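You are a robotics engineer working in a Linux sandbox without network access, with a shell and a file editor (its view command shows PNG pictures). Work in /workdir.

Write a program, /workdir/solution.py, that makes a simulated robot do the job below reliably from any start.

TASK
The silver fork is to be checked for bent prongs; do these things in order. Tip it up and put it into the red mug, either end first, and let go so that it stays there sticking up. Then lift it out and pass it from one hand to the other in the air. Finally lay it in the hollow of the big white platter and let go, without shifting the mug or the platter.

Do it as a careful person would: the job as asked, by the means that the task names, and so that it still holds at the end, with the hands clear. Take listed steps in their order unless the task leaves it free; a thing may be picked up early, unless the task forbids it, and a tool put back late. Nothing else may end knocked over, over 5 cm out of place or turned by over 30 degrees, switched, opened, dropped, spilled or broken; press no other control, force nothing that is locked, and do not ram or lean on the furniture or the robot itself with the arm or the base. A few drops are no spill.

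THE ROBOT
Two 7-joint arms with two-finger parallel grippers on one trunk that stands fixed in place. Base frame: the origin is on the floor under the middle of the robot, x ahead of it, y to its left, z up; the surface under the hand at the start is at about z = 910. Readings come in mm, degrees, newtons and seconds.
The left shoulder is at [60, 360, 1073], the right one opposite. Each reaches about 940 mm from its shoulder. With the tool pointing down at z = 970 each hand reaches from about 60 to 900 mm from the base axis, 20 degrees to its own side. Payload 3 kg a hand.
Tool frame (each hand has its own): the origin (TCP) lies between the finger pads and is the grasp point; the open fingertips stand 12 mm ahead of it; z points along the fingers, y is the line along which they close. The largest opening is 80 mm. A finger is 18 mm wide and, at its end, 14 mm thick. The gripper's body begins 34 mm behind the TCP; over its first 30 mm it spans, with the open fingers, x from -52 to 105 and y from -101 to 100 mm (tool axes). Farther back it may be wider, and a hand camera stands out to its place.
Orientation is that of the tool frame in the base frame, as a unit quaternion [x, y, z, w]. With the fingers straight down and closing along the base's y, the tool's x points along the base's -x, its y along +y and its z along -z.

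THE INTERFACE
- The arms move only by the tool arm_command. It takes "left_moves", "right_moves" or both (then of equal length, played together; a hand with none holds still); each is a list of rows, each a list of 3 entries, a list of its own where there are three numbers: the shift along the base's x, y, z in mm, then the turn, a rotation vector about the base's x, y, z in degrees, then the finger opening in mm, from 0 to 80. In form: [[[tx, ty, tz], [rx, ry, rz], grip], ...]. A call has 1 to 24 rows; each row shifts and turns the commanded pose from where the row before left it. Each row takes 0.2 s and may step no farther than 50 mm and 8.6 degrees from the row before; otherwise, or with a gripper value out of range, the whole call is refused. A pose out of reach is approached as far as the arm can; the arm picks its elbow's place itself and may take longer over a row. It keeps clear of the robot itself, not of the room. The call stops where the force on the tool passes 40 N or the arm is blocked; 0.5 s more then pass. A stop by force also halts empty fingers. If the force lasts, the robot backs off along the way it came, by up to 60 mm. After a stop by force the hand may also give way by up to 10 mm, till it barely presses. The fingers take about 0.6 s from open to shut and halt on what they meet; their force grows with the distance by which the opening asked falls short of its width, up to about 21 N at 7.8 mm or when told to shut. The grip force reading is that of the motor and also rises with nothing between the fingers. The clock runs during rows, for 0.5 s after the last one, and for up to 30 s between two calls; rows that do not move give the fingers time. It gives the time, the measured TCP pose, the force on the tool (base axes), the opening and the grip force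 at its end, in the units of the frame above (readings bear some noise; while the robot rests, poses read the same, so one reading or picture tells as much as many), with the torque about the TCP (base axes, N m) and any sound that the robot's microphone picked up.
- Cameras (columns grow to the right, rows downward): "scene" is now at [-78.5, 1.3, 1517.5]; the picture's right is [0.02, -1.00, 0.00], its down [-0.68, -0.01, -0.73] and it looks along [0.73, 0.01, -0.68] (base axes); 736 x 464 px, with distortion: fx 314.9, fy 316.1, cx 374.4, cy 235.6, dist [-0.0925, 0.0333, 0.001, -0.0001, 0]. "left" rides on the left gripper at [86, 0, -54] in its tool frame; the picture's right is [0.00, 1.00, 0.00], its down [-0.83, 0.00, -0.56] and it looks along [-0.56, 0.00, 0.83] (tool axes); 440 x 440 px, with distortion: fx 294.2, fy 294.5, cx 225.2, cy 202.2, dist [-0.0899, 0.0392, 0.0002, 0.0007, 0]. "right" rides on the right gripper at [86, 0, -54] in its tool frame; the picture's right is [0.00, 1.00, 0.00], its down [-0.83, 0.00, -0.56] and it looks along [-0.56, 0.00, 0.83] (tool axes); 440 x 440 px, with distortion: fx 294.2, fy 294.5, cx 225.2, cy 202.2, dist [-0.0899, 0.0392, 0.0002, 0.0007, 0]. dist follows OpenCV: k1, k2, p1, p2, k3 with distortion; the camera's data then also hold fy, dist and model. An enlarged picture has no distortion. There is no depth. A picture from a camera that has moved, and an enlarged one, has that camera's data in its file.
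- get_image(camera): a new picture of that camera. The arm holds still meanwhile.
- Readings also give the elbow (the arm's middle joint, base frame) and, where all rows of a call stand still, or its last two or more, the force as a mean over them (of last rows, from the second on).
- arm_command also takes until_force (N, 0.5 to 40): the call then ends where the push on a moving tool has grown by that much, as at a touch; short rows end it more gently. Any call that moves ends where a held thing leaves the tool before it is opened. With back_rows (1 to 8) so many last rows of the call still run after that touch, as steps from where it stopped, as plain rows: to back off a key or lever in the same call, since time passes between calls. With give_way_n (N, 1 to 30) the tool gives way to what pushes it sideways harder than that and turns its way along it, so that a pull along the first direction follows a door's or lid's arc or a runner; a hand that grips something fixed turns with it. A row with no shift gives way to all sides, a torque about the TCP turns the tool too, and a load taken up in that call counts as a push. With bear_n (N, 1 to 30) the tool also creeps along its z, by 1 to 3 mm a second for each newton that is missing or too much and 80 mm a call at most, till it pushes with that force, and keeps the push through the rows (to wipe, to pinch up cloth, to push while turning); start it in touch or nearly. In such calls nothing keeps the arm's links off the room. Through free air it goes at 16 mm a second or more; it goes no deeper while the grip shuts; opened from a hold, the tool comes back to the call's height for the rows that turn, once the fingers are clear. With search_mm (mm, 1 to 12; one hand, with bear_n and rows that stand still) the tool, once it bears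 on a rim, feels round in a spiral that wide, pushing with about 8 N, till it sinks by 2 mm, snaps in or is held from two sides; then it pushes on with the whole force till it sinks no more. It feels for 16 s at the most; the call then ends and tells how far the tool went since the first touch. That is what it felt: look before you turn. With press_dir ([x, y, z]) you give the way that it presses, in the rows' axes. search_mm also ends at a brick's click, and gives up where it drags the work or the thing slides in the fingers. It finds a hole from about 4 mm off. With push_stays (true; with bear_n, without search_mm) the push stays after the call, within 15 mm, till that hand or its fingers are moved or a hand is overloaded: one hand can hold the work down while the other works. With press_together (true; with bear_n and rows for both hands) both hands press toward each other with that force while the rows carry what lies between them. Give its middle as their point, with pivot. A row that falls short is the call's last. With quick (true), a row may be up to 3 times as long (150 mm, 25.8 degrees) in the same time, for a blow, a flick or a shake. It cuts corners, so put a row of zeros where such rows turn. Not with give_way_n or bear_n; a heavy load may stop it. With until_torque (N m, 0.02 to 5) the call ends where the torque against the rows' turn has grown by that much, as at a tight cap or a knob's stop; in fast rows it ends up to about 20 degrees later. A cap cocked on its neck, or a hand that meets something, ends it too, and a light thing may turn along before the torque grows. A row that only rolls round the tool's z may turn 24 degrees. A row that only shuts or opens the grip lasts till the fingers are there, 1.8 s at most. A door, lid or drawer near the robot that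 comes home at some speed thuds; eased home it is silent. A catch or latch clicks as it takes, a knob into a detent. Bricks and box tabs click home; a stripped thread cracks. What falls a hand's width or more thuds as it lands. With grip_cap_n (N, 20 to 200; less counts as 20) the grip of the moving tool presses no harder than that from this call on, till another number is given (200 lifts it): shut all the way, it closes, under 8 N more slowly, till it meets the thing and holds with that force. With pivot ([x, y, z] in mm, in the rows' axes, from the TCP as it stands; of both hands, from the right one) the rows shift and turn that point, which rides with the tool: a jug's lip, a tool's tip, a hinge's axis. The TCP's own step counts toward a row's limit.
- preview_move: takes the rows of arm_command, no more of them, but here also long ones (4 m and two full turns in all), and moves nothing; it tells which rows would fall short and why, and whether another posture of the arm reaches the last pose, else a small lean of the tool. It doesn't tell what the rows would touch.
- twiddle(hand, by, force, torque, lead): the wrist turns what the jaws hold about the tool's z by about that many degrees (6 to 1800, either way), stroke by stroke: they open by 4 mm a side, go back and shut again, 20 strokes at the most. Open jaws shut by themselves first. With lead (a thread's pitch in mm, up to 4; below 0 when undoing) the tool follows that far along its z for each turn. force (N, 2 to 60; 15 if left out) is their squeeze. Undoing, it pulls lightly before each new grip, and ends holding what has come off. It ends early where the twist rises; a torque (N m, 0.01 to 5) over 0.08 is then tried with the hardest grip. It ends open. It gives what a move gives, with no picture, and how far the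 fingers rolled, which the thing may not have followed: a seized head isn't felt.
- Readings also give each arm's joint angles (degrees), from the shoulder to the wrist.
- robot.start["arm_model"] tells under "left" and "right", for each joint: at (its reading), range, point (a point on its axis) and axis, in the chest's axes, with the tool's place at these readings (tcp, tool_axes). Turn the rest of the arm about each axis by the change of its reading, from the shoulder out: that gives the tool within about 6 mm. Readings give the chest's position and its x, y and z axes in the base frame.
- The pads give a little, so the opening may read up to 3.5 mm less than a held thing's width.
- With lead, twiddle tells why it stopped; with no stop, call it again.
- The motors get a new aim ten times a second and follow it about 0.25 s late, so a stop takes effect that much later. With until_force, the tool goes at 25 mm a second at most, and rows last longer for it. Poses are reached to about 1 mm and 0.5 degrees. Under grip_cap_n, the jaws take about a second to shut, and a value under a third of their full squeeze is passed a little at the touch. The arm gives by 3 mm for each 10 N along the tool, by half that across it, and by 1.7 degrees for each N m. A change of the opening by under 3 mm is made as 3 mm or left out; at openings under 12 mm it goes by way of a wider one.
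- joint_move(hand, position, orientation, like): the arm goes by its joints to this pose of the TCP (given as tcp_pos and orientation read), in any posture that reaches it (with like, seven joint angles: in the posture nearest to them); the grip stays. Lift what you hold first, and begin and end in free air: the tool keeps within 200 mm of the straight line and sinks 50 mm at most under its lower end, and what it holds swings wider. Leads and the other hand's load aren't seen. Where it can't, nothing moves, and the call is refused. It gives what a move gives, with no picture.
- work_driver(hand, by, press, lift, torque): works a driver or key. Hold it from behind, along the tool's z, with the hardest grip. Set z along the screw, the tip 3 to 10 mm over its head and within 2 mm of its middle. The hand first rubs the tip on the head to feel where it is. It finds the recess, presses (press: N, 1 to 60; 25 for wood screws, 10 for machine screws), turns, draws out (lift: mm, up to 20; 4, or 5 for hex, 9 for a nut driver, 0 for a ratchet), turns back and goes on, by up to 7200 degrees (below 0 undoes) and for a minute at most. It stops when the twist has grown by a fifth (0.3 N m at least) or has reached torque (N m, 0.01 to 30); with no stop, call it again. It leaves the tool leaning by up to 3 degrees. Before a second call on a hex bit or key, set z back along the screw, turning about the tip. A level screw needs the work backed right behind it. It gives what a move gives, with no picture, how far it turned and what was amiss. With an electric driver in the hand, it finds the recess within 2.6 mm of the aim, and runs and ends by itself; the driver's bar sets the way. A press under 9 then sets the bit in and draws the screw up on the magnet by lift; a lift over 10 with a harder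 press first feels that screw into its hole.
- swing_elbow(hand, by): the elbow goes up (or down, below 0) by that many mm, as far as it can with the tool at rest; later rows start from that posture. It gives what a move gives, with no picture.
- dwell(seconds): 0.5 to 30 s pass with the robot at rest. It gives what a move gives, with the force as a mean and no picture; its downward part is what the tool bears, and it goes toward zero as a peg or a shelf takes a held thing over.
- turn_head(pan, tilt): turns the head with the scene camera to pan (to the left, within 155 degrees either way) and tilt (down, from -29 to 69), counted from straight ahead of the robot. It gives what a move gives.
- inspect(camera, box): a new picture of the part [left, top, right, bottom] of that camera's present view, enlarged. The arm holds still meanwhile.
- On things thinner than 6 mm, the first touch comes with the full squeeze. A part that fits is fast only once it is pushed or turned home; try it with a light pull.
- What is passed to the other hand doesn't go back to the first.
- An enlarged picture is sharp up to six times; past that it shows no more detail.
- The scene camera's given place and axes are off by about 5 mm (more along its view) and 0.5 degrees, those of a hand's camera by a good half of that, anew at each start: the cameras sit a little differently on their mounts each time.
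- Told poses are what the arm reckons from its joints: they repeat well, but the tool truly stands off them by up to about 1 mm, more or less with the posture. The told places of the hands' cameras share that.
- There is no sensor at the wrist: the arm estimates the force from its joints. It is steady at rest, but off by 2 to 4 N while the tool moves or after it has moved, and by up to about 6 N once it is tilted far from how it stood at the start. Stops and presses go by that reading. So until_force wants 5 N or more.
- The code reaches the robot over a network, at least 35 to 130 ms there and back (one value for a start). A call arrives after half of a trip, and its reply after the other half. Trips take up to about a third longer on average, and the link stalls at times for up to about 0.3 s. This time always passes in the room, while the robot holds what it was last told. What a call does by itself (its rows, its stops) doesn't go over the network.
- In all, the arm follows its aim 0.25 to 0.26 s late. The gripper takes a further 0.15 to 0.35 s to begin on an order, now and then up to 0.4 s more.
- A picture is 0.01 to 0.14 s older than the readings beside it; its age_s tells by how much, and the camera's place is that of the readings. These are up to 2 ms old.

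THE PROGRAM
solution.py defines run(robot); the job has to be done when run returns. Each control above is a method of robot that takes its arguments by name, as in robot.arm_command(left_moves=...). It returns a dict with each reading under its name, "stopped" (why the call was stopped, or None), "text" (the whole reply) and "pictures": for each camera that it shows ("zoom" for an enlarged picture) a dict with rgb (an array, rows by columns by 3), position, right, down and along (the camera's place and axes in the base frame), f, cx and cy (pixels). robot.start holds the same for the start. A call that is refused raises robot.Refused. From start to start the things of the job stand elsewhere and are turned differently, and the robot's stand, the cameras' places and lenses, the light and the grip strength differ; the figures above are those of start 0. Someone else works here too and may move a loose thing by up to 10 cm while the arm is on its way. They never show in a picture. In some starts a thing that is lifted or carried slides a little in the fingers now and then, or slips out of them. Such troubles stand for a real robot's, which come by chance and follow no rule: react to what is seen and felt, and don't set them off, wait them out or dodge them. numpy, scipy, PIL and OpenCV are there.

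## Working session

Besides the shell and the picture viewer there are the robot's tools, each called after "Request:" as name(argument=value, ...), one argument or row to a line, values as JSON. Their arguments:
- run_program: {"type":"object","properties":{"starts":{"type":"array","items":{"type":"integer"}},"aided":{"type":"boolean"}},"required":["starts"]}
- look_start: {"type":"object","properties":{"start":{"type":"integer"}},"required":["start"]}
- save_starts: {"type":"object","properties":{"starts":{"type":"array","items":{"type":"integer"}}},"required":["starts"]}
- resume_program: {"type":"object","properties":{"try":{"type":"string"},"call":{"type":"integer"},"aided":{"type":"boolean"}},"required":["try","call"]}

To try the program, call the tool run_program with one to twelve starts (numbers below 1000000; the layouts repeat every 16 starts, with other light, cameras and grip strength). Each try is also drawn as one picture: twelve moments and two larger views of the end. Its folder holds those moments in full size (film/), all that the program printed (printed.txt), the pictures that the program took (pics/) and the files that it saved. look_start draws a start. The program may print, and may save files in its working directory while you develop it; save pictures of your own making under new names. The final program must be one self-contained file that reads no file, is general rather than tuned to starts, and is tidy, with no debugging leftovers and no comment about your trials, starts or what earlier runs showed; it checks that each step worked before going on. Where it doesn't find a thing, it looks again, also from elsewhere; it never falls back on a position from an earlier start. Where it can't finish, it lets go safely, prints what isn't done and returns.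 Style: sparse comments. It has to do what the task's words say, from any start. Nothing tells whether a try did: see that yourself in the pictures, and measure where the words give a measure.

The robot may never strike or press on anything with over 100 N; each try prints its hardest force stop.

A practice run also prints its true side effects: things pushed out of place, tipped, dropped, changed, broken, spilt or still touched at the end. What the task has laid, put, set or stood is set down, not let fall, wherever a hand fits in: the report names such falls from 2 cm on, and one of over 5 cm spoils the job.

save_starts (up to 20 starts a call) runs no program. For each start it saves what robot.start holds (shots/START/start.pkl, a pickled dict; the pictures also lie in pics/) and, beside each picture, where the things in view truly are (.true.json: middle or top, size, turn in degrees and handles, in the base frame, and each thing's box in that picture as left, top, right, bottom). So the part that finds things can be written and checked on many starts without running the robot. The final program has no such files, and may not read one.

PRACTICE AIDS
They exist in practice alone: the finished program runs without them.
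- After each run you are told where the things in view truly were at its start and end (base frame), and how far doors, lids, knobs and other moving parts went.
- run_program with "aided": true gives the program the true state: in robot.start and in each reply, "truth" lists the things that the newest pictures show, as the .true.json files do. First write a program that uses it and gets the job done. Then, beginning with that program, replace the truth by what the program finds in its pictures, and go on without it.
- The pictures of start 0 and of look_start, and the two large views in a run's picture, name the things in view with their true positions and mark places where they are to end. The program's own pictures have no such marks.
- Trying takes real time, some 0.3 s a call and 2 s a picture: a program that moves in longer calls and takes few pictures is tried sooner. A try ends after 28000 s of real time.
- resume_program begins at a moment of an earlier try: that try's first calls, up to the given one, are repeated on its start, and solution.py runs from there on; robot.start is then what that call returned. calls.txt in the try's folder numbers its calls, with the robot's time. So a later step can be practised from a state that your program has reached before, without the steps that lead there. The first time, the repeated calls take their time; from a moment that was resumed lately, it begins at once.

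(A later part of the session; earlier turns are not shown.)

View /workdir/tmp/a.png

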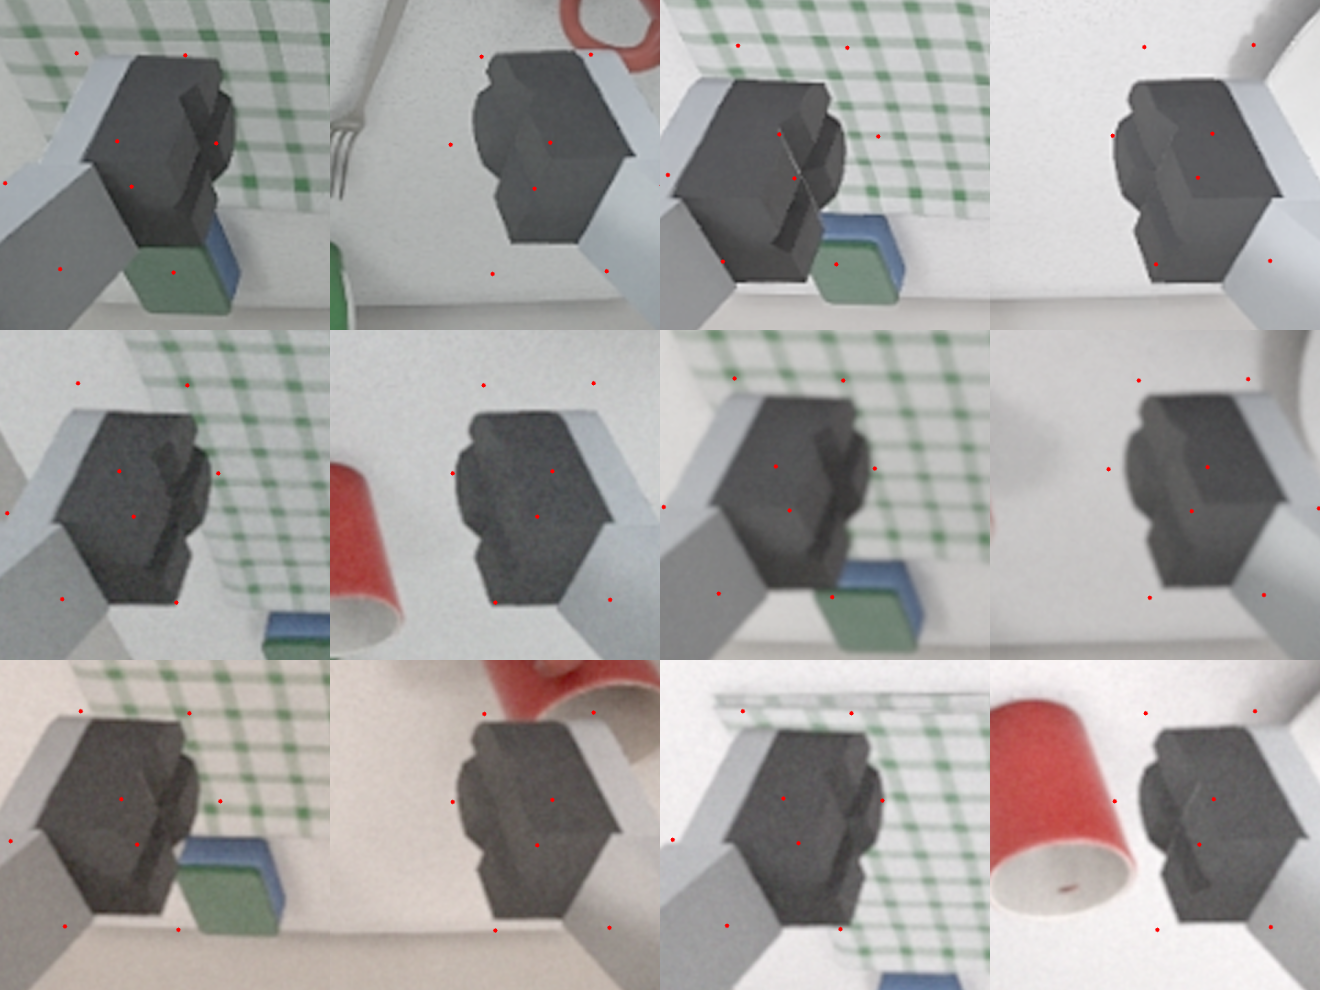

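Request:
run_program(
  starts=[2,3,4,5,6,7,9,11,13,14,15],
  aided=true,
)

```text
start 2: the program ran to its end; ended at 131 s after 100 calls; force stops 0; side effects: none; picture: runs/007_start2/film.png
truly, at the start (base frame, mm): fork middle [552.0, 21.0, 921.0], turned 84.0 degrees; mug top [756.0, -249.0, 917.0], turned 53.0 degrees; serving platter middle [820.0, 177.0, 924.0], turned 0.0 degrees; mug middle [767.0, -235.0, 957.0], turned 53.0 degrees
truly, at the end (base frame, mm): fork middle [820.0, 177.0, 927.0], turned 0.0 degrees; mug top [756.0, -249.0, 917.0], turned 53.0 degrees; serving platter middle [820.0, 177.0, 924.0], turned 0.0 degrees; mug middle [767.0, -235.0, 957.0], turned 53.0 degrees
truly, parts that move: top sink unit drawer slides from 0 (shut) to 475 (open) mm: 0 at the start, 0 to 0 on the way, 0 at the end; second sink unit drawer slides from 0 (shut) to 475 (open) mm: 0 at the start, 0 to 0 on the way, 0 at the end; tap lever turns from 0 (shut) to 40 (open) degrees: 0 at the start, 0 to 0 on the way, 0 at the end
| fork [820.0, 177.0, 1007.0] 0.0 7 
   sees scene 0.41
   sees right 0.74
   sees left 0.85
   fork moved 12.1 in fork frame [ 1.4 -0.1 -0.8] [-0.1 -6.6 -0.1]
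   sees scene 0.73
   sees right 1.0
   sees left 0.33
   92 arm_c left t 118.7 [796.2, 177.2, 948.8] [10, 41, 6, 78, -7, 54, -162] F [-0.1, -0.2, 0.7] w 7.6 | fork [821.0, 177.0, 943.0] -1.0 4 
   93 arm_c left t 122.4 [796.4, 177.0, 931.6] [10, 42, 6, 78, -7, 52, -162] F [-0.1, -0.7, 1.5] w 7.6 | fork [820.0, 177.0, 927.0] 0.0 0 stopped in row 15 (left hand): the force on the tool changed by as much as was asked; the commanded pose now l
   94 arm_c left t 124.2 [796.4, 177.0, 931.7] [10, 42, 6, 78, -7, 52, -162] F [-0.2, -0.6, 1.5] w 31.7 | fork [820.0, 177.0, 927.0] 0.0 0 
   95 arm_c left t 126.0 [795.5, 177.5, 1014.3] [9, 38, 7, 74, -7, 61, -163] F [0.2, -0.4, 0.4] w 31.7 | fork [820.0, 177.0, 927.0] 0.0 0 
   sees scene 0.93
   sees right 1.0
   sees left 0.89
   fork moved 1.3 in fork frame [-0.4  0.2  1.1] [-0.1  0.1  0.1]
   99 joint left t 128.7 [663.9, 245.7, 1170.3] [7, 3, 2, 104, 8, 63, -109] F [-0.1, -1.0, 0.5] w 31.7 | fork [820.0, 177.0, 927.0] 0.0 0 
   100 joint left t 130.8 [492.4, 292.4, 1225.5] [1, -32, 1, 133, 21, 64, -56] F [0.0, -0.8, 1.2] w 31.7 | fork [820.0, 177.0, 927.0] 0.0 0 
cpu 27 pics 52
________________________________________________________________________________________________________________________________________________________________________________________________________________________________________________________________________________________________________________________________________________________________________________________________________________________________________________________________________________________________________________________________________________________________________________________________________________________________________________________________________________________________________________________________________________________________________________________________________________________________________________________________________________________________________________________________________________________________________________________________________________________________________________________________________________________________________________________________________________________________________________________________________________________________________________

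start 3: the program ran to its end; ended at 34 s after 36 calls; force stops 0; side effects: fork is still touched; picture: runs/007_start3/film.png
truly, at the start (base frame, mm): fork middle [712.0, -149.0, 921.0], turned -93.0 degrees; mug top [952.0, -97.0, 917.0], turned 104.0 degrees; serving platter middle [742.0, 151.0, 924.0], turned 176.0 degrees; tea towel middle [878.0, -393.0, 913.0], its own corners [[711.0, -279.0, 911.0], [713.0, -284.0, 913.0], [720.0, -283.0, 914.0], [724.0, -283.0, 916.0]], 27% lying open
truly, at the end (base frame, mm): fork middle [734.0, -56.0, 1030.0], turned -91.0 degrees; mug top [952.0, -97.0, 917.0], turned 104.0 degrees; serving platter middle [742.0, 151.0, 924.0], turned 176.0 degrees; mug middle [948.0, -80.0, 957.0], turned 104.0 degrees; top sink unit drawer middle [824.0, -252.0, 786.0], slid to 0.0 (shut 0.0, open 475.0); dish soap middle [1084.0, -200.0, 1022.0], turned 0.0 degrees; tea towel middle [878.0, -393.0, 913.0], its own corners [[711.0, -279.0, 911.0], [713.0, -284.0, 913.0], [720.0, -283.0, 914.0], [724.0, -283.0, 916.0]], 27% lying open
truly, parts that move: top sink unit drawer slides from 0 (shut) to 475 (open) mm: 0 at the start, 0 to 0 on the way, 0 at the end; second sink unit drawer slides from 0 (shut) to 475 (open) mm: 0 at the start, 0 to 0 on the way, 0 at the end
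, -59] F [1.1, -0.7, 1.1] w 32.6 | fork [734.0, -56.0, 921.0] -92.0 0 
   31 arm_c right t 30.1 [735.7, -14.0, 922.4] [24, 48, 5, 68, -4, 64, -59] F [-0.3, -2.8, 4.6] w 32.2 | fork [734.0, -56.0, 921.0] -92.0 0 
   32 arm_c right t 32.0 [735.9, -13.8, 922.4] [24, 48, 5, 68, -4, 64, -59] F [1.4, -1.7, 5.2] w 9.0 | fork [734.0, -56.0, 921.0] -92.0 0 
   33 arm_c right t 34.0 [735.0, -14.2, 1030.6] [23, 44, 6, 60, -4, 77, -60] F [1.1, -1.0, -1.3] w 9.0 | fork [733.0, -56.0, 1030.0] -91.0 1 
   sees scene 0.78
   sees right 0.74
   sees left 0.33
   fork moved 2.0 in fork frame [-0.4  0.3  0.9] [-1.   0.   0.6]
the right hand has no way to stand the fork in the mug
the right hand has no way to stand the fork in the mug
the right hand has no way to stand the fork in the mug
the right hand has no way to stand the fork in the mug
the right hand has no way to stand the fork in the mug
the right hand has no way to stand the fork in the mug
the right hand has no way to stand the fork in the mug
the right hand has no way to stand the fork in the mug
the right hand has no way to stand the fork in the mug
the right hand has no way to stand the fork in the mug
the right hand has no way to stand the fork in the mug
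the right hand has no way to stand the fork in the mug
not done
cpu 75 pics 23
________________________________________________________________________________________________________________________________________________________________________________________________________________________________________________________________________________________________________________________________________________________________________________________________________________________________________________________________________________________________________________________________________________________________________________________________________________________________________________________________________________________________________________________________________________________________________________________________________________________________________________________________________________________________________________________________________________________________________________________________________________________________________________________________________________________________________________________________________________________________________________________________________________________________________________

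start 4: the program ran to its end; ended at 138 s after 103 calls; force stops 0; side effects: none; picture: runs/007_start4/film.png
truly, at the start (base frame, mm): fork middle [629.0, -174.0, 921.0], turned 123.0 degrees; mug top [888.0, -175.0, 917.0], turned -48.0 degrees; serving platter middle [948.0, 225.0, 924.0], turned -1.0 degrees
truly, at the end (base frame, mm): fork middle [947.0, 226.0, 927.0], turned -1.0 degrees; mug top [888.0, -175.0, 917.0], turned -48.0 degrees; serving platter middle [948.0, 225.0, 924.0], turned -1.0 degrees
truly, parts that move: top sink unit drawer slides from 0 (shut) to 475 (open) mm: 0 at the start, 0 to 0 on the way, 0 at the end; second sink unit drawer slides from 0 (shut) to 475 (open) mm: 0 at the start, 0 to 0 on the way, 0 at the end; tap lever turns from 0 (shut) to 40 (open) degrees: 0 at the start, 0 to 0 on the way, 0 at the end; tap spout turns from 0 (shut) to 60 (open) degrees: 0 at the start, 0 to 0 on the way, 0 at the end
.47
   90 arm_c left t 119.8 [922.7, 225.9, 947.3] [11, 64, -2, 43, -6, 50, -169] F [-1.4, -0.8, -1.1] w 7.8 | fork [946.0, 225.0, 943.0] -1.0 9 
   91 arm_c left t 123.5 [922.7, 226.1, 931.7] [11, 65, -2, 43, -6, 49, -168] F [0.2, -1.3, -1.8] w 8.1 | fork [947.0, 226.0, 928.0] -1.0 6 stopped in row 15 (left hand): the force on the tool changed by as much as was asked; the commanded pose now l
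   92 arm_c left t 125.4 [922.9, 226.4, 932.3] [11, 65, -2, 43, -6, 49, -168] F [0.5, 0.2, 0.1] w 31.5 | fork [947.0, 226.0, 927.0] -1.0 0 
   93 arm_c left t 127.2 [921.8, 225.1, 1004.3] [12, 67, -4, 29, -4, 62, -170] F [0.0, -0.9, -1.7] w 32.1 | fork [947.0, 226.0, 927.0] -1.0 0 
the left hand fell short: None
   94 joint left t 129.8 [769.9, 276.8, 1208.0] [11, 18, -6, 81, 9, 64, -113] F [0.9, -1.1, -0.9] w 32.1 | fork [947.0, 226.0, 927.0] -1.0 0 
   95 joint left t 132.2 [492.5, 291.4, 1225.1] [4, -32, -1, 133, 19, 64, -55] F [0.3, -1.3, -2.0] w 32.1 | fork [947.0, 226.0, 927.0] -1.0 0 
   96 arm_c left t 134.2 [493.2, 291.5, 1225.5] [4, -32, -1, 133, 19, 64, -55] F [0.2, -0.9, -2.6] w 80.1 | fork [947.0, 226.0, 927.0] -1.0 0 
   97 arm_c right t 136.3 [492.8, -291.8, 1225.5] [8, -32, -5, 133, 16, 64, -52] F [0.8, -0.4, -1.8] w 80.1 | fork [947.0, 226.0, 927.0] -1.0 0 
cpu 24 pics 53
________________________________________________________________________________________________________________________________________________________________________________________________________________________________________________________________________________________________________________________________________________________________________________________________________________________________________________________________________________________________________________________________________________________________________________________________________________________________________________________________________________________________________________________________________________________________________________________________________________________________________________________________________________________________________________________________________________________________________________________________________________________________________________________________________________________________________________________________________________________________________________________________________________________________________________

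start 5: the program ran to its end; ended at 125 s after 98 calls; force stops 0; side effects: none; picture: runs/007_start5/film.png
truly, at the start (base frame, mm): fork middle [629.0, -304.0, 921.0], turned 152.0 degrees; mug top [896.0, -231.0, 917.0], turned -40.0 degrees; serving platter middle [710.0, 72.0, 924.0], turned 148.0 degrees
truly, at the end (base frame, mm): fork middle [710.0, 71.0, 927.0], turned 148.0 degrees; mug top [896.0, -231.0, 917.0], turned -40.0 degrees; serving platter middle [710.0, 72.0, 924.0], turned 148.0 degrees
truly, parts that move: top sink unit drawer slides from 0 (shut) to 475 (open) mm: 0 at the start, 0 to 0 on the way, 0 at the end; second sink unit drawer slides from 0 (shut) to 475 (open) mm: 0 at the start, 0 to 0 on the way, 0 at the end; third sink unit drawer slides from 0 (shut) to 475 (open) mm: 0 at the start, 0 to 0 on the way, 0 at the end
 the platter (0, 0) 0.12 [24. 34. -0. 79. -0. 67. -8.]
   84 joint left t 111.4 [717.4, 67.9, 1011.9] [24, 34, 0, 79, 0, 67, -8] F [-0.4, 0.2, -0.7] w 7.0 | fork [710.0, 72.0, 1008.0] 149.0 7 
   sees scene 0.56
   sees right 0.78
   sees left 0.89
   fork moved 12.0 in fork frame [1.3 0.5 0.5] [-0.  -6.7  0.7]
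   sees scene 0.83
   sees right 1.0
   sees left 0.3
   91 arm_c left t 114.4 [716.9, 68.1, 948.4] [23, 33, 1, 91, 0, 48, -9] F [-1.6, -0.2, 0.4] w 7.0 | fork [710.0, 73.0, 943.0] 148.0 3 
   92 arm_c left t 118.0 [716.3, 67.1, 932.0] [23, 34, 1, 92, 0, 47, -9] F [1.4, -0.4, 0.8] w 7.0 | fork [710.0, 72.0, 927.0] 148.0 2 stopped in row 15 (left hand): the force on the tool changed by as much as was asked; the commanded pose now l
   93 arm_c left t 119.8 [716.3, 67.1, 932.0] [23, 34, 1, 92, 0, 47, -9] F [1.2, -0.1, 0.5] w 32.1 | fork [710.0, 71.0, 927.0] 148.0 0 
   94 arm_c left t 121.5 [716.9, 68.8, 1013.0] [23, 29, 1, 88, 0, 56, -9] F [0.2, -0.5, -1.4] w 32.1 | fork [710.0, 71.0, 927.0] 148.0 0 
   sees scene 1.0
   sees right 1.0
   sees left 0.85
   fork moved 1.0 in fork frame [-0.5 -0.2 -0.1] [ 0.2 -0.1  0.3]
   98 joint left t 124.8 [492.9, 291.7, 1225.2] [4, -32, -1, 133, 19, 64, -54] F [2.0, 0.9, -0.3] w 32.1 | fork [710.0, 71.0, 927.0] 148.0 0 
cpu 27 pics 52
________________________________________________________________________________________________________________________________________________________________________________________________________________________________________________________________________________________________________________________________________________________________________________________________________________________________________________________________________________________________________________________________________________________________________________________________________________________________________________________________________________________________________________________________________________________________________________________________________________________________________________________________________________________________________________________________________________________________________________________________________________________________________________________________________________________________________________________________________________________________________________________________________________________________________________

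start 6: the program ran to its end; ended at 162 s after 131 calls; force stops 1, the hardest at 40 N; side effects: none; picture: runs/007_start6/film.png
truly, at the start (base frame, mm): fork middle [503.0, -214.0, 921.0], turned 84.0 degrees; mug top [783.0, -213.0, 917.0], turned -86.0 degrees; serving platter middle [757.0, 45.0, 924.0], turned -100.0 degrees; mug middle [784.0, -231.0, 957.0], turned -86.0 degrees; tea towel middle [778.0, -493.0, 913.0], its own corners [[611.0, -379.0, 911.0], [613.0, -384.0, 913.0], [620.0, -383.0, 914.0], [624.0, -383.0, 916.0]], 27% lying open
truly, at the end (base frame, mm): fork middle [757.0, 44.0, 927.0], turned 80.0 degrees; mug top [783.0, -213.0, 917.0], turned -86.0 degrees; serving platter middle [757.0, 45.0, 924.0], turned -100.0 degrees; mug middle [784.0, -231.0, 957.0], turned -86.0 degrees
truly, parts that move: top sink unit drawer slides from 0 (shut) to 475 (open) mm: 0 at the start, 0 to 0 on the way, 0 at the end; second sink unit drawer slides from 0 (shut) to 475 (open) mm: 0 at the start, 0 to 0 on the way, 0 at the end
.23 [ 21.  44.   3.  63.  12.  70. -81.]
   117 joint left t 147.8 [752.3, 21.8, 1010.2] [22, 44, 2, 63, 13, 70, -81] F [-0.7, -1.7, 2.1] w 7.5 | fork [757.0, 46.0, 1007.0] 80.0 6 
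   sees scene 0.67
   sees right 0.56
   sees left 0.81
   fork moved 11.7 in fork frame [ 1.9  0.2 -0.8] [ 0.1 -6.3  0.2]
   sees scene 0.9
   sees right 0.97
   sees left 0.4
   124 arm_c left t 150.9 [752.4, 20.6, 948.7] [18, 46, 5, 70, 18, 61, -86] F [0.7, -0.9, 0.6] w 7.5 | fork [757.0, 44.0, 943.0] 80.0 1 
   125 arm_c left t 154.5 [752.7, 20.8, 932.4] [18, 47, 6, 70, 18, 60, -86] F [-0.7, -1.7, 1.6] w 7.5 | fork [757.0, 44.0, 927.0] 80.0 1 stopped in row 15 (left hand): the force on the tool changed by as much as was asked; the commanded pose now l
   126 arm_c left t 156.3 [752.7, 20.8, 932.5] [18, 47, 6, 70, 18, 60, -86] F [-0.8, -1.9, 1.3] w 31.6 | fork [757.0, 44.0, 927.0] 80.0 0 
   127 arm_c left t 158.1 [751.8, 21.8, 1014.0] [18, 43, 6, 66, 17, 68, -84] F [-0.5, 0.4, 0.5] w 31.6 | fork [757.0, 44.0, 927.0] 80.0 0 
   sees scene 1.0
   sees right 1.0
   sees left 0.67
   fork moved 1.4 in fork frame [-0.7  0.2  0.2] [-0.   0.6 -0.1]
   131 joint left t 161.8 [492.1, 291.7, 1225.6] [6, -32, -3, 133, 18, 64, -54] F [-1.8, -0.5, 2.5] w 31.6 | fork [757.0, 44.0, 927.0] 80.0 0 
cpu 29 pics 69
________________________________________________________________________________________________________________________________________________________________________________________________________________________________________________________________________________________________________________________________________________________________________________________________________________________________________________________________________________________________________________________________________________________________________________________________________________________________________________________________________________________________________________________________________________________________________________________________________________________________________________________________________________________________________________________________________________________________________________________________________________________________________________________________________________________________________________________________________________________________________________________________________________________________________________

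start 7: the program ran to its end; ended at 125 s after 95 calls; force stops 0; side effects: none; picture: runs/007_start7/film.png
truly, at the start (base frame, mm): fork middle [633.0, -89.0, 921.0], turned -165.0 degrees; mug top [814.0, -161.0, 917.0], turned -113.0 degrees; serving platter middle [710.0, 181.0, 924.0], turned 3.0 degrees; mug middle [807.0, -177.0, 957.0], turned -113.0 degrees
truly, at the end (base frame, mm): fork middle [711.0, 180.0, 927.0], turned -177.0 degrees; mug top [814.0, -161.0, 917.0], turned -113.0 degrees; serving platter middle [710.0, 181.0, 924.0], turned 3.0 degrees; mug middle [807.0, -177.0, 957.0], turned -113.0 degrees
truly, parts that move: top sink unit drawer slides from 0 (shut) to 475 (open) mm: 0 at the start, 0 to 0 on the way, 0 at the end; second sink unit drawer slides from 0 (shut) to 475 (open) mm: 0 at the start, 0 to 0 on the way, 0 at the end
13 [20. 29. -6. 86.  3. 64. 16.]
   81 joint left t 112.2 [734.3, 181.9, 1009.6] [19, 30, -6, 86, 3, 64, 16] F [0.6, -0.1, 0.3] w 7.5 | fork [712.0, 181.0, 1005.0] -177.0 3 
   sees scene 0.52
   sees right 0.89
   sees left 0.81
   fork moved 8.3 in fork frame [-1.1 -0.4 -2.7] [-0.2 -3.2 -0.1]
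   sees scene 0.87
   sees right 1.0
   sees left 0.33
   88 arm_c left t 115.0 [732.1, 181.7, 949.5] [20, 31, -6, 94, 2, 52, 16] F [-0.4, 0.3, -0.3] w 7.5 | fork [711.0, 181.0, 944.0] -177.0 1 
   89 arm_c left t 118.6 [732.1, 181.5, 932.8] [20, 32, -6, 94, 2, 50, 16] F [-0.1, 0.2, 0.6] w 7.5 | fork [711.0, 181.0, 927.0] -177.0 1 stopped in row 15 (left hand): the force on the tool changed by as much as was asked; the commanded pose now l
   90 arm_c left t 120.4 [732.1, 181.5, 932.8] [20, 32, -6, 94, 2, 50, 16] F [-0.3, 0.1, 0.4] w 32.5 | fork [711.0, 180.0, 927.0] -177.0 0 
   91 arm_c left t 122.2 [731.6, 182.3, 1013.9] [20, 27, -6, 90, 2, 59, 17] F [-0.3, -0.4, -0.2] w 32.5 | fork [711.0, 180.0, 927.0] -177.0 0 
   sees scene 1.0
   sees right 1.0
   sees left 0.81
   fork moved 2.0 in fork frame [-0.9  0.9  0.1] [0.1 0.1 0.6]
   95 joint left t 125.4 [492.2, 291.8, 1225.7] [8, -32, -5, 133, 17, 63, -53] F [0.4, 0.7, -0.6] w 32.5 | fork [711.0, 180.0, 927.0] -177.0 0 
cpu 28 pics 52
________________________________________________________________________________________________________________________________________________________________________________________________________________________________________________________________________________________________________________________________________________________________________________________________________________________________________________________________________________________________________________________________________________________________________________________________________________________________________________________________________________________________________________________________________________________________________________________________________________________________________________________________________________________________________________________________________________________________________________________________________________________________________________________________________________________________________________________________________________________________________________________________________________________________________________

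start 9: the program ran to its end; ended at 121 s after 96 calls; force stops 0; side effects: none; picture: runs/007_start9/film.png
truly, at the start (base frame, mm): fork middle [545.0, -169.0, 921.0], turned -87.0 degrees; mug top [719.0, -68.0, 917.0], turned -145.0 degrees; serving platter middle [689.0, 173.0, 924.0], turned 176.0 degrees; mug middle [704.0, -78.0, 957.0], turned -145.0 degrees; tea towel middle [778.0, -443.0, 913.0], its own corners [[611.0, -329.0, 911.0], [613.0, -334.0, 913.0], [620.0, -333.0, 914.0], [624.0, -333.0, 916.0]], 27% lying open
truly, at the end (base frame, mm): fork middle [689.0, 173.0, 927.0], turned 176.0 degrees; mug top [719.0, -68.0, 917.0], turned -145.0 degrees; serving platter middle [689.0, 173.0, 924.0], turned 176.0 degrees; mug middle [704.0, -78.0, 957.0], turned -145.0 degrees; tea towel middle [778.0, -443.0, 913.0], its own corners [[611.0, -329.0, 911.0], [613.0, -334.0, 913.0], [620.0, -333.0, 914.0], [624.0, -333.0, 916.0]], 27% lying open
truly, parts that move: top sink unit drawer slides from 0 (shut) to 475 (open) mm: 0 at the start, 0 to 0 on the way, 0 at the end; second sink unit drawer slides from 0 (shut) to 475 (open) mm: 0 at the start, 0 to 0 on the way, 0 at the end
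 | fork [670.0, 139.0, 1033.0] 132.0 11 
   82 joint left t 108.5 [696.6, 172.3, 1011.6] [21, 23, -5, 96, 2, 61, 12] F [0.8, 0.5, 0.3] w 6.8 | fork [689.0, 173.0, 1008.0] 176.0 7 
   sees scene 0.56
   sees right 0.93
   sees left 0.89
   fork moved 12.8 in fork frame [ 1.2 -0.2 -0.2] [ 0.1 -7.3 -0.1]
   sees scene 0.8
   sees right 1.0
   sees left 0.27
   89 arm_c left t 111.2 [696.6, 173.2, 947.1] [21, 24, -5, 106, 0, 43, 13] F [-0.7, 1.2, 0.7] w 6.8 | fork [690.0, 173.0, 943.0] 176.0 2 
   90 arm_c left t 114.7 [696.5, 172.6, 931.4] [21, 26, -5, 106, 0, 41, 13] F [0.0, 1.4, 1.2] w 6.8 | fork [689.0, 173.0, 927.0] 176.0 2 stopped in row 15 (left hand): the force on the tool changed by as much as was asked; the commanded pose now l
   91 arm_c left t 116.5 [696.5, 172.6, 931.4] [21, 26, -5, 106, 0, 41, 13] F [0.1, 1.3, 0.7] w 31.9 | fork [689.0, 173.0, 927.0] 176.0 0 
   92 arm_c left t 118.2 [696.0, 171.8, 1011.9] [21, 20, -5, 103, 0, 51, 13] F [0.5, 0.8, -0.4] w 31.9 | fork [689.0, 173.0, 927.0] 176.0 0 
   sees scene 1.0
   sees right 1.0
   sees left 0.85
   fork moved 0.8 in fork frame [0.3 0.3 0.1] [-0.1  0.4  0. ]
   96 joint left t 121.1 [492.5, 292.0, 1225.4] [8, -32, -5, 133, 17, 63, -53] F [0.7, -0.2, 0.5] w 31.9 | fork [689.0, 173.0, 927.0] 176.0 0 
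cpu 30 pics 51
________________________________________________________________________________________________________________________________________________________________________________________________________________________________________________________________________________________________________________________________________________________________________________________________________________________________________________________________________________________________________________________________________________________________________________________________________________________________________________________________________________________________________________________________________________________________________________________________________________________________________________________________________________________________________________________________________________________________________________________________________________________________________________________________________________________________________________________________________________________________________________________________________________________________________________

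start 11: the program ran to its end; ended at 124 s after 99 calls; force stops 0; side effects: none; picture: runs/007_start11/film.png
truly, at the start (base frame, mm): fork middle [641.0, -171.0, 921.0], turned 81.0 degrees; mug top [738.0, -146.0, 917.0], turned 34.0 degrees; serving platter middle [809.0, 135.0, 924.0], turned 96.0 degrees; mug middle [753.0, -136.0, 957.0], turned 34.0 degrees; tea towel middle [828.0, -443.0, 913.0], its own corners [[661.0, -329.0, 911.0], [663.0, -334.0, 913.0], [670.0, -333.0, 914.0], [674.0, -333.0, 916.0]], 27% lying open
truly, at the end (base frame, mm): fork middle [809.0, 134.0, 927.0], turned 96.0 degrees; mug top [740.0, -149.0, 917.0], turned 46.0 degrees; serving platter middle [809.0, 135.0, 924.0], turned 96.0 degrees; mug middle [753.0, -136.0, 957.0], turned 46.0 degrees
truly, parts that move: top sink unit drawer slides from 0 (shut) to 475 (open) mm: 0 at the start, 0 to 0 on the way, 0 at the end; second sink unit drawer slides from 0 (shut) to 475 (open) mm: 0 at the start, 0 to 0 on the way, 0 at the end
1.4] w 7.8 | fork [809.0, 135.0, 1007.0] 96.0 7 
   sees scene 0.74
   sees right 0.63
   sees left 0.81
   fork moved 12.2 in fork frame [0.7 0.3 0.5] [-0.1 -6.8 -0.1]
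   sees scene 0.93
   sees right 1.0
   sees left 0.27
   91 arm_c left t 112.5 [811.4, 111.1, 948.3] [8, 50, 10, 65, 14, 59, -77] F [0.6, -0.5, 1.1] w 7.8 | fork [809.0, 135.0, 943.0] 96.0 3 
   92 arm_c left t 116.0 [811.5, 111.1, 931.6] [8, 51, 10, 66, 14, 57, -77] F [-0.4, 0.1, 1.3] w 7.8 | fork [809.0, 134.0, 927.0] 96.0 2 stopped in row 15 (left hand): the force on the tool changed by as much as was asked; the commanded pose now l
   93 arm_c left t 117.6 [811.1, 111.3, 931.2] [8, 50, 10, 66, 14, 57, -77] F [-0.1, 1.0, 1.1] w 31.6 | fork [809.0, 134.0, 927.0] 96.0 0 
   94 arm_c left t 119.3 [811.8, 112.2, 1012.5] [8, 47, 10, 61, 13, 66, -75] F [-0.4, -0.1, 1.0] w 31.6 | fork [809.0, 134.0, 927.0] 96.0 0 
   sees scene 1.0
   sees right 1.0
   sees left 0.7
   fork moved 1.2 in fork frame [-0.3  0.1 -0.4] [0.2 0.4 0.1]
   98 joint left t 122.0 [683.6, 203.9, 1181.5] [3, 8, 8, 97, 16, 65, -64] F [0.0, 0.7, 1.0] w 31.6 | fork [809.0, 134.0, 927.0] 96.0 0 
   99 joint left t 123.8 [492.7, 291.4, 1225.1] [4, -32, -1, 133, 19, 64, -55] F [0.2, 0.7, 2.0] w 31.6 | fork [809.0, 134.0, 927.0] 96.0 0 
cpu 27 pics 52
________________________________________________________________________________________________________________________________________________________________________________________________________________________________________________________________________________________________________________________________________________________________________________________________________________________________________________________________________________________________________________________________________________________________________________________________________________________________________________________________________________________________________________________________________________________________________________________________________________________________________________________________________________________________________________________________________________________________________________________________________________________________________________________________________________________________________________________________________________________________________________________________________________________________________________

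start 13: the program ran to its end; ended at 123 s after 99 calls; force stops 0; side effects: none; picture: runs/007_start13/film.png
truly, at the start (base frame, mm): fork middle [620.0, -185.0, 921.0], turned 103.0 degrees; mug top [753.0, -166.0, 917.0], turned 23.0 degrees; serving platter middle [782.0, 90.0, 924.0], turned 0.0 degrees; mug middle [769.0, -159.0, 957.0], turned 23.0 degrees
truly, at the end (base frame, mm): fork middle [782.0, 90.0, 927.0], turned 0.0 degrees; mug top [753.0, -166.0, 917.0], turned 23.0 degrees; serving platter middle [782.0, 90.0, 924.0], turned 0.0 degrees; mug middle [769.0, -159.0, 957.0], turned 23.0 degrees
truly, parts that move: top sink unit drawer slides from 0 (shut) to 475 (open) mm: 0 at the start, 0 to 0 on the way, 0 at the end; second sink unit drawer slides from 0 (shut) to 475 (open) mm: 0 at the start, 0 to 0 on the way, 0 at the end
0.6] w 7.4 | fork [782.0, 90.0, 1007.0] 0.0 7 
   sees scene 0.41
   sees right 0.56
   sees left 0.81
   fork moved 12.4 in fork frame [ 1.3  1.7 -0.9] [ 0.2 -6.6  0.1]
   sees scene 0.73
   sees right 0.97
   sees left 0.33
   91 arm_c left t 111.1 [759.0, 89.2, 948.7] [16, 40, 8, 80, -10, 54, -153] F [-1.4, 0.4, 0.2] w 7.4 | fork [782.0, 90.0, 943.0] 0.0 3 
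   92 arm_c left t 114.8 [759.5, 89.0, 932.3] [17, 41, 6, 81, -9, 52, -154] F [0.8, -0.6, -0.3] w 7.4 | fork [782.0, 90.0, 927.0] 0.0 2 stopped in row 15 (left hand): the force on the tool changed by as much as was asked; the commanded pose now l
   93 arm_c left t 116.5 [759.5, 89.0, 932.3] [17, 41, 6, 81, -9, 52, -154] F [0.7, -0.5, -0.3] w 32.4 | fork [782.0, 90.0, 927.0] 0.0 0 
   94 arm_c left t 118.3 [758.5, 88.3, 1013.6] [16, 36, 7, 77, -8, 61, -154] F [0.2, -0.6, 1.1] w 32.4 | fork [782.0, 90.0, 927.0] 0.0 0 
   sees scene 1.0
   sees right 1.0
   sees left 0.89
   fork moved 1.3 in fork frame [-0.6 -0.5  0.5] [-0.2  0.2  0.2]
   98 joint left t 120.7 [651.0, 208.6, 1167.6] [12, 2, 1, 104, 6, 63, -105] F [0.5, 0.4, -0.6] w 32.4 | fork [782.0, 90.0, 927.0] 0.0 0 
   99 joint left t 122.6 [492.5, 292.0, 1225.3] [4, -32, -1, 133, 19, 64, -55] F [0.9, 1.4, -0.9] w 32.4 | fork [782.0, 90.0, 927.0] 0.0 0 
cpu 27 pics 52
________________________________________________________________________________________________________________________________________________________________________________________________________________________________________________________________________________________________________________________________________________________________________________________________________________________________________________________________________________________________________________________________________________________________________________________________________________________________________________________________________________________________________________________________________________________________________________________________________________________________________________________________________________________________________________________________________________________________________________________________________________________________________________________________________________________________________________________________________________________________________________________________________________________________________________

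start 14: the program ran to its end; ended at 124 s after 97 calls; force stops 0; side effects: none; picture: runs/007_start14/film.png
truly, at the start (base frame, mm): fork middle [683.0, -96.0, 921.0], turned -93.0 degrees; mug top [896.0, -177.0, 917.0], turned 151.0 degrees; serving platter middle [848.0, 144.0, 924.0], turned -90.0 degrees; tea towel middle [828.0, -393.0, 913.0], its own corners [[661.0, -279.0, 911.0], [663.0, -284.0, 913.0], [670.0, -283.0, 914.0], [674.0, -283.0, 916.0]], 27% lying open; mug middle [880.0, -168.0, 957.0], turned 151.0 degrees; top sink unit drawer middle [774.0, -252.0, 786.0], slid to 0.0 (shut 0.0, open 475.0)
truly, at the end (base frame, mm): fork middle [848.0, 144.0, 927.0], turned 110.0 degrees; mug top [896.0, -177.0, 917.0], turned 151.0 degrees; serving platter middle [848.0, 144.0, 924.0], turned -90.0 degrees
truly, parts that move: top sink unit drawer slides from 0 (shut) to 475 (open) mm: 0 at the start, 0 to 0 on the way, 0 at the end; second sink unit drawer slides from 0 (shut) to 475 (open) mm: 0 at the start, 0 to 0 on the way, 0 at the end
145.0, 1008.0] 110.0 7 
   sees scene 0.7
   sees right 0.63
   sees left 0.63
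   fork moved 12.5 in fork frame [ 1.9 -1.5  0.2] [ 0.2 -7.2  0.1]
   sees scene 0.93
   sees right 1.0
   sees left 0.6
   89 arm_c left t 111.2 [849.8, 135.9, 947.8] [12, 50, -4, 69, 57, 51, 86] F [-2.6, -0.3, -1.0] w 7.3 | fork [848.0, 144.0, 943.0] 110.0 3 
   90 arm_c left t 114.8 [850.5, 136.1, 931.9] [12, 51, -3, 69, 57, 50, 85] F [-2.7, -1.2, 0.3] w 7.0 | fork [848.0, 144.0, 927.0] 110.0 2 stopped in row 15 (left hand): the force on the tool changed by as much as was asked; the commanded pose now l
   91 arm_c left t 116.8 [850.5, 136.1, 931.9] [12, 51, -3, 69, 57, 50, 85] F [-2.7, -1.2, -0.2] w 32.1 | fork [848.0, 144.0, 927.0] 110.0 0 
   92 arm_c left t 118.6 [849.7, 135.9, 1012.5] [13, 45, -5, 68, 54, 54, 91] F [-3.4, -0.6, 0.3] w 32.1 | fork [848.0, 144.0, 927.0] 110.0 0 
   sees scene 1.0
   sees right 1.0
   sees left 0.85
   fork moved 1.1 in fork frame [ 0.1  0.6 -0.2] [-0.1  0.3 -0.3]
   96 joint left t 121.9 [699.7, 215.7, 1184.5] [10, 6, -4, 101, 34, 59, 20] F [-2.5, -0.9, -1.3] w 32.1 | fork [848.0, 144.0, 927.0] 110.0 0 
   97 joint left t 124.4 [492.4, 292.0, 1225.4] [10, -32, -6, 133, 16, 63, -52] F [-2.1, -0.5, -0.7] w 32.1 | fork [848.0, 144.0, 927.0] 110.0 0 
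cpu 23 pics 52
________________________________________________________________________________________________________________________________________________________________________________________________________________________________________________________________________________________________________________________________________________________________________________________________________________________________________________________________________________________________________________________________________________________________________________________________________________________________________________________________________________________________________________________________________________________________________________________________________________________________________________________________________________________________________________________________________________________________________________________________________________________________________________________________________________________________________________________________________________________________________________________________________________________________________________

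start 15: the program ran to its end; ended at 123 s after 99 calls; force stops 0; side effects: none; picture: runs/007_start15/film.png
truly, at the start (base frame, mm): fork middle [581.0, -293.0, 921.0], turned 130.0 degrees; mug top [784.0, -166.0, 917.0], turned -40.0 degrees; serving platter middle [877.0, 167.0, 924.0], turned 93.0 degrees; mug middle [798.0, -177.0, 957.0], turned -40.0 degrees; tea towel middle [828.0, -393.0, 913.0], its own corners [[661.0, -279.0, 911.0], [663.0, -284.0, 913.0], [670.0, -283.0, 914.0], [674.0, -283.0, 916.0]], 27% lying open
truly, at the end (base frame, mm): fork middle [877.0, 167.0, 927.0], turned 113.0 degrees; mug top [784.0, -166.0, 917.0], turned -40.0 degrees; serving platter middle [877.0, 167.0, 924.0], turned 93.0 degrees; mug middle [798.0, -177.0, 957.0], turned -40.0 degrees
truly, parts that move: top sink unit drawer slides from 0 (shut) to 475 (open) mm: 0 at the start, 0 to 0 on the way, 0 at the end; second sink unit drawer slides from 0 (shut) to 475 (open) mm: 0 at the start, 0 to 0 on the way, 0 at the end; tap lever turns from 0 (shut) to 40 (open) degrees: 0 at the start, 0 to 0 on the way, 0 at the end
877.0, 167.0, 1008.0] 113.0 7 
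   sees scene 0.7
   sees right 0.67
   sees left 0.67
   fork moved 12.1 in fork frame [1.  0.1 0.2] [ 0.2 -7.   0.3]
   sees scene 0.93
   sees right 1.0
   sees left 0.53
   91 arm_c left t 110.0 [880.4, 160.1, 946.9] [12, 56, -8, 60, 58, 53, 90] F [-1.0, -1.4, 0.5] w 7.0 | fork [878.0, 167.0, 943.0] 113.0 3 
   92 arm_c left t 113.5 [880.3, 160.1, 931.2] [12, 57, -7, 60, 58, 52, 89] F [-3.0, -0.6, 1.1] w 7.0 | fork [877.0, 167.0, 927.0] 113.0 2 stopped in row 15 (left hand): the force on the tool changed by as much as was asked; the commanded pose now l
   93 arm_c left t 115.2 [880.3, 160.2, 931.2] [12, 57, -7, 60, 58, 52, 89] F [-3.0, -0.5, 0.6] w 32.0 | fork [877.0, 167.0, 927.0] 113.0 0 
   94 arm_c left t 117.0 [880.1, 160.0, 1011.6] [12, 51, -8, 59, 55, 57, 95] F [-2.4, -1.6, -0.2] w 32.0 | fork [877.0, 167.0, 927.0] 113.0 0 
   sees scene 1.0
   sees right 1.0
   sees left 0.85
   fork moved 0.7 in fork frame [0.1 0.  0.1] [-0.   0.3 -0.1]
   98 joint left t 120.3 [722.9, 232.3, 1192.8] [11, 10, -8, 96, 36, 60, 21] F [-1.7, -1.8, -0.8] w 32.0 | fork [877.0, 167.0, 927.0] 113.0 0 
   99 joint left t 122.8 [493.2, 291.4, 1225.1] [8, -32, -5, 133, 17, 64, -52] F [-2.3, -1.2, -0.3] w 32.0 | fork [877.0, 167.0, 927.0] 113.0 0 
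cpu 24 pics 52
________________________________________________________________________________________________________________________________________________________________________________________________________________________________________________________________________________________________________________________________________________________________________________________________________________________________________________________________________________________________________________________________________________________________________________________________________________________________________________________________________________________________________________________________________________________________________________________________________________________________________________________________________________________________________________________________________________________________________________________________________________________________________________________________________________________________________________________________________________________________________________________________________________________________________________
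```

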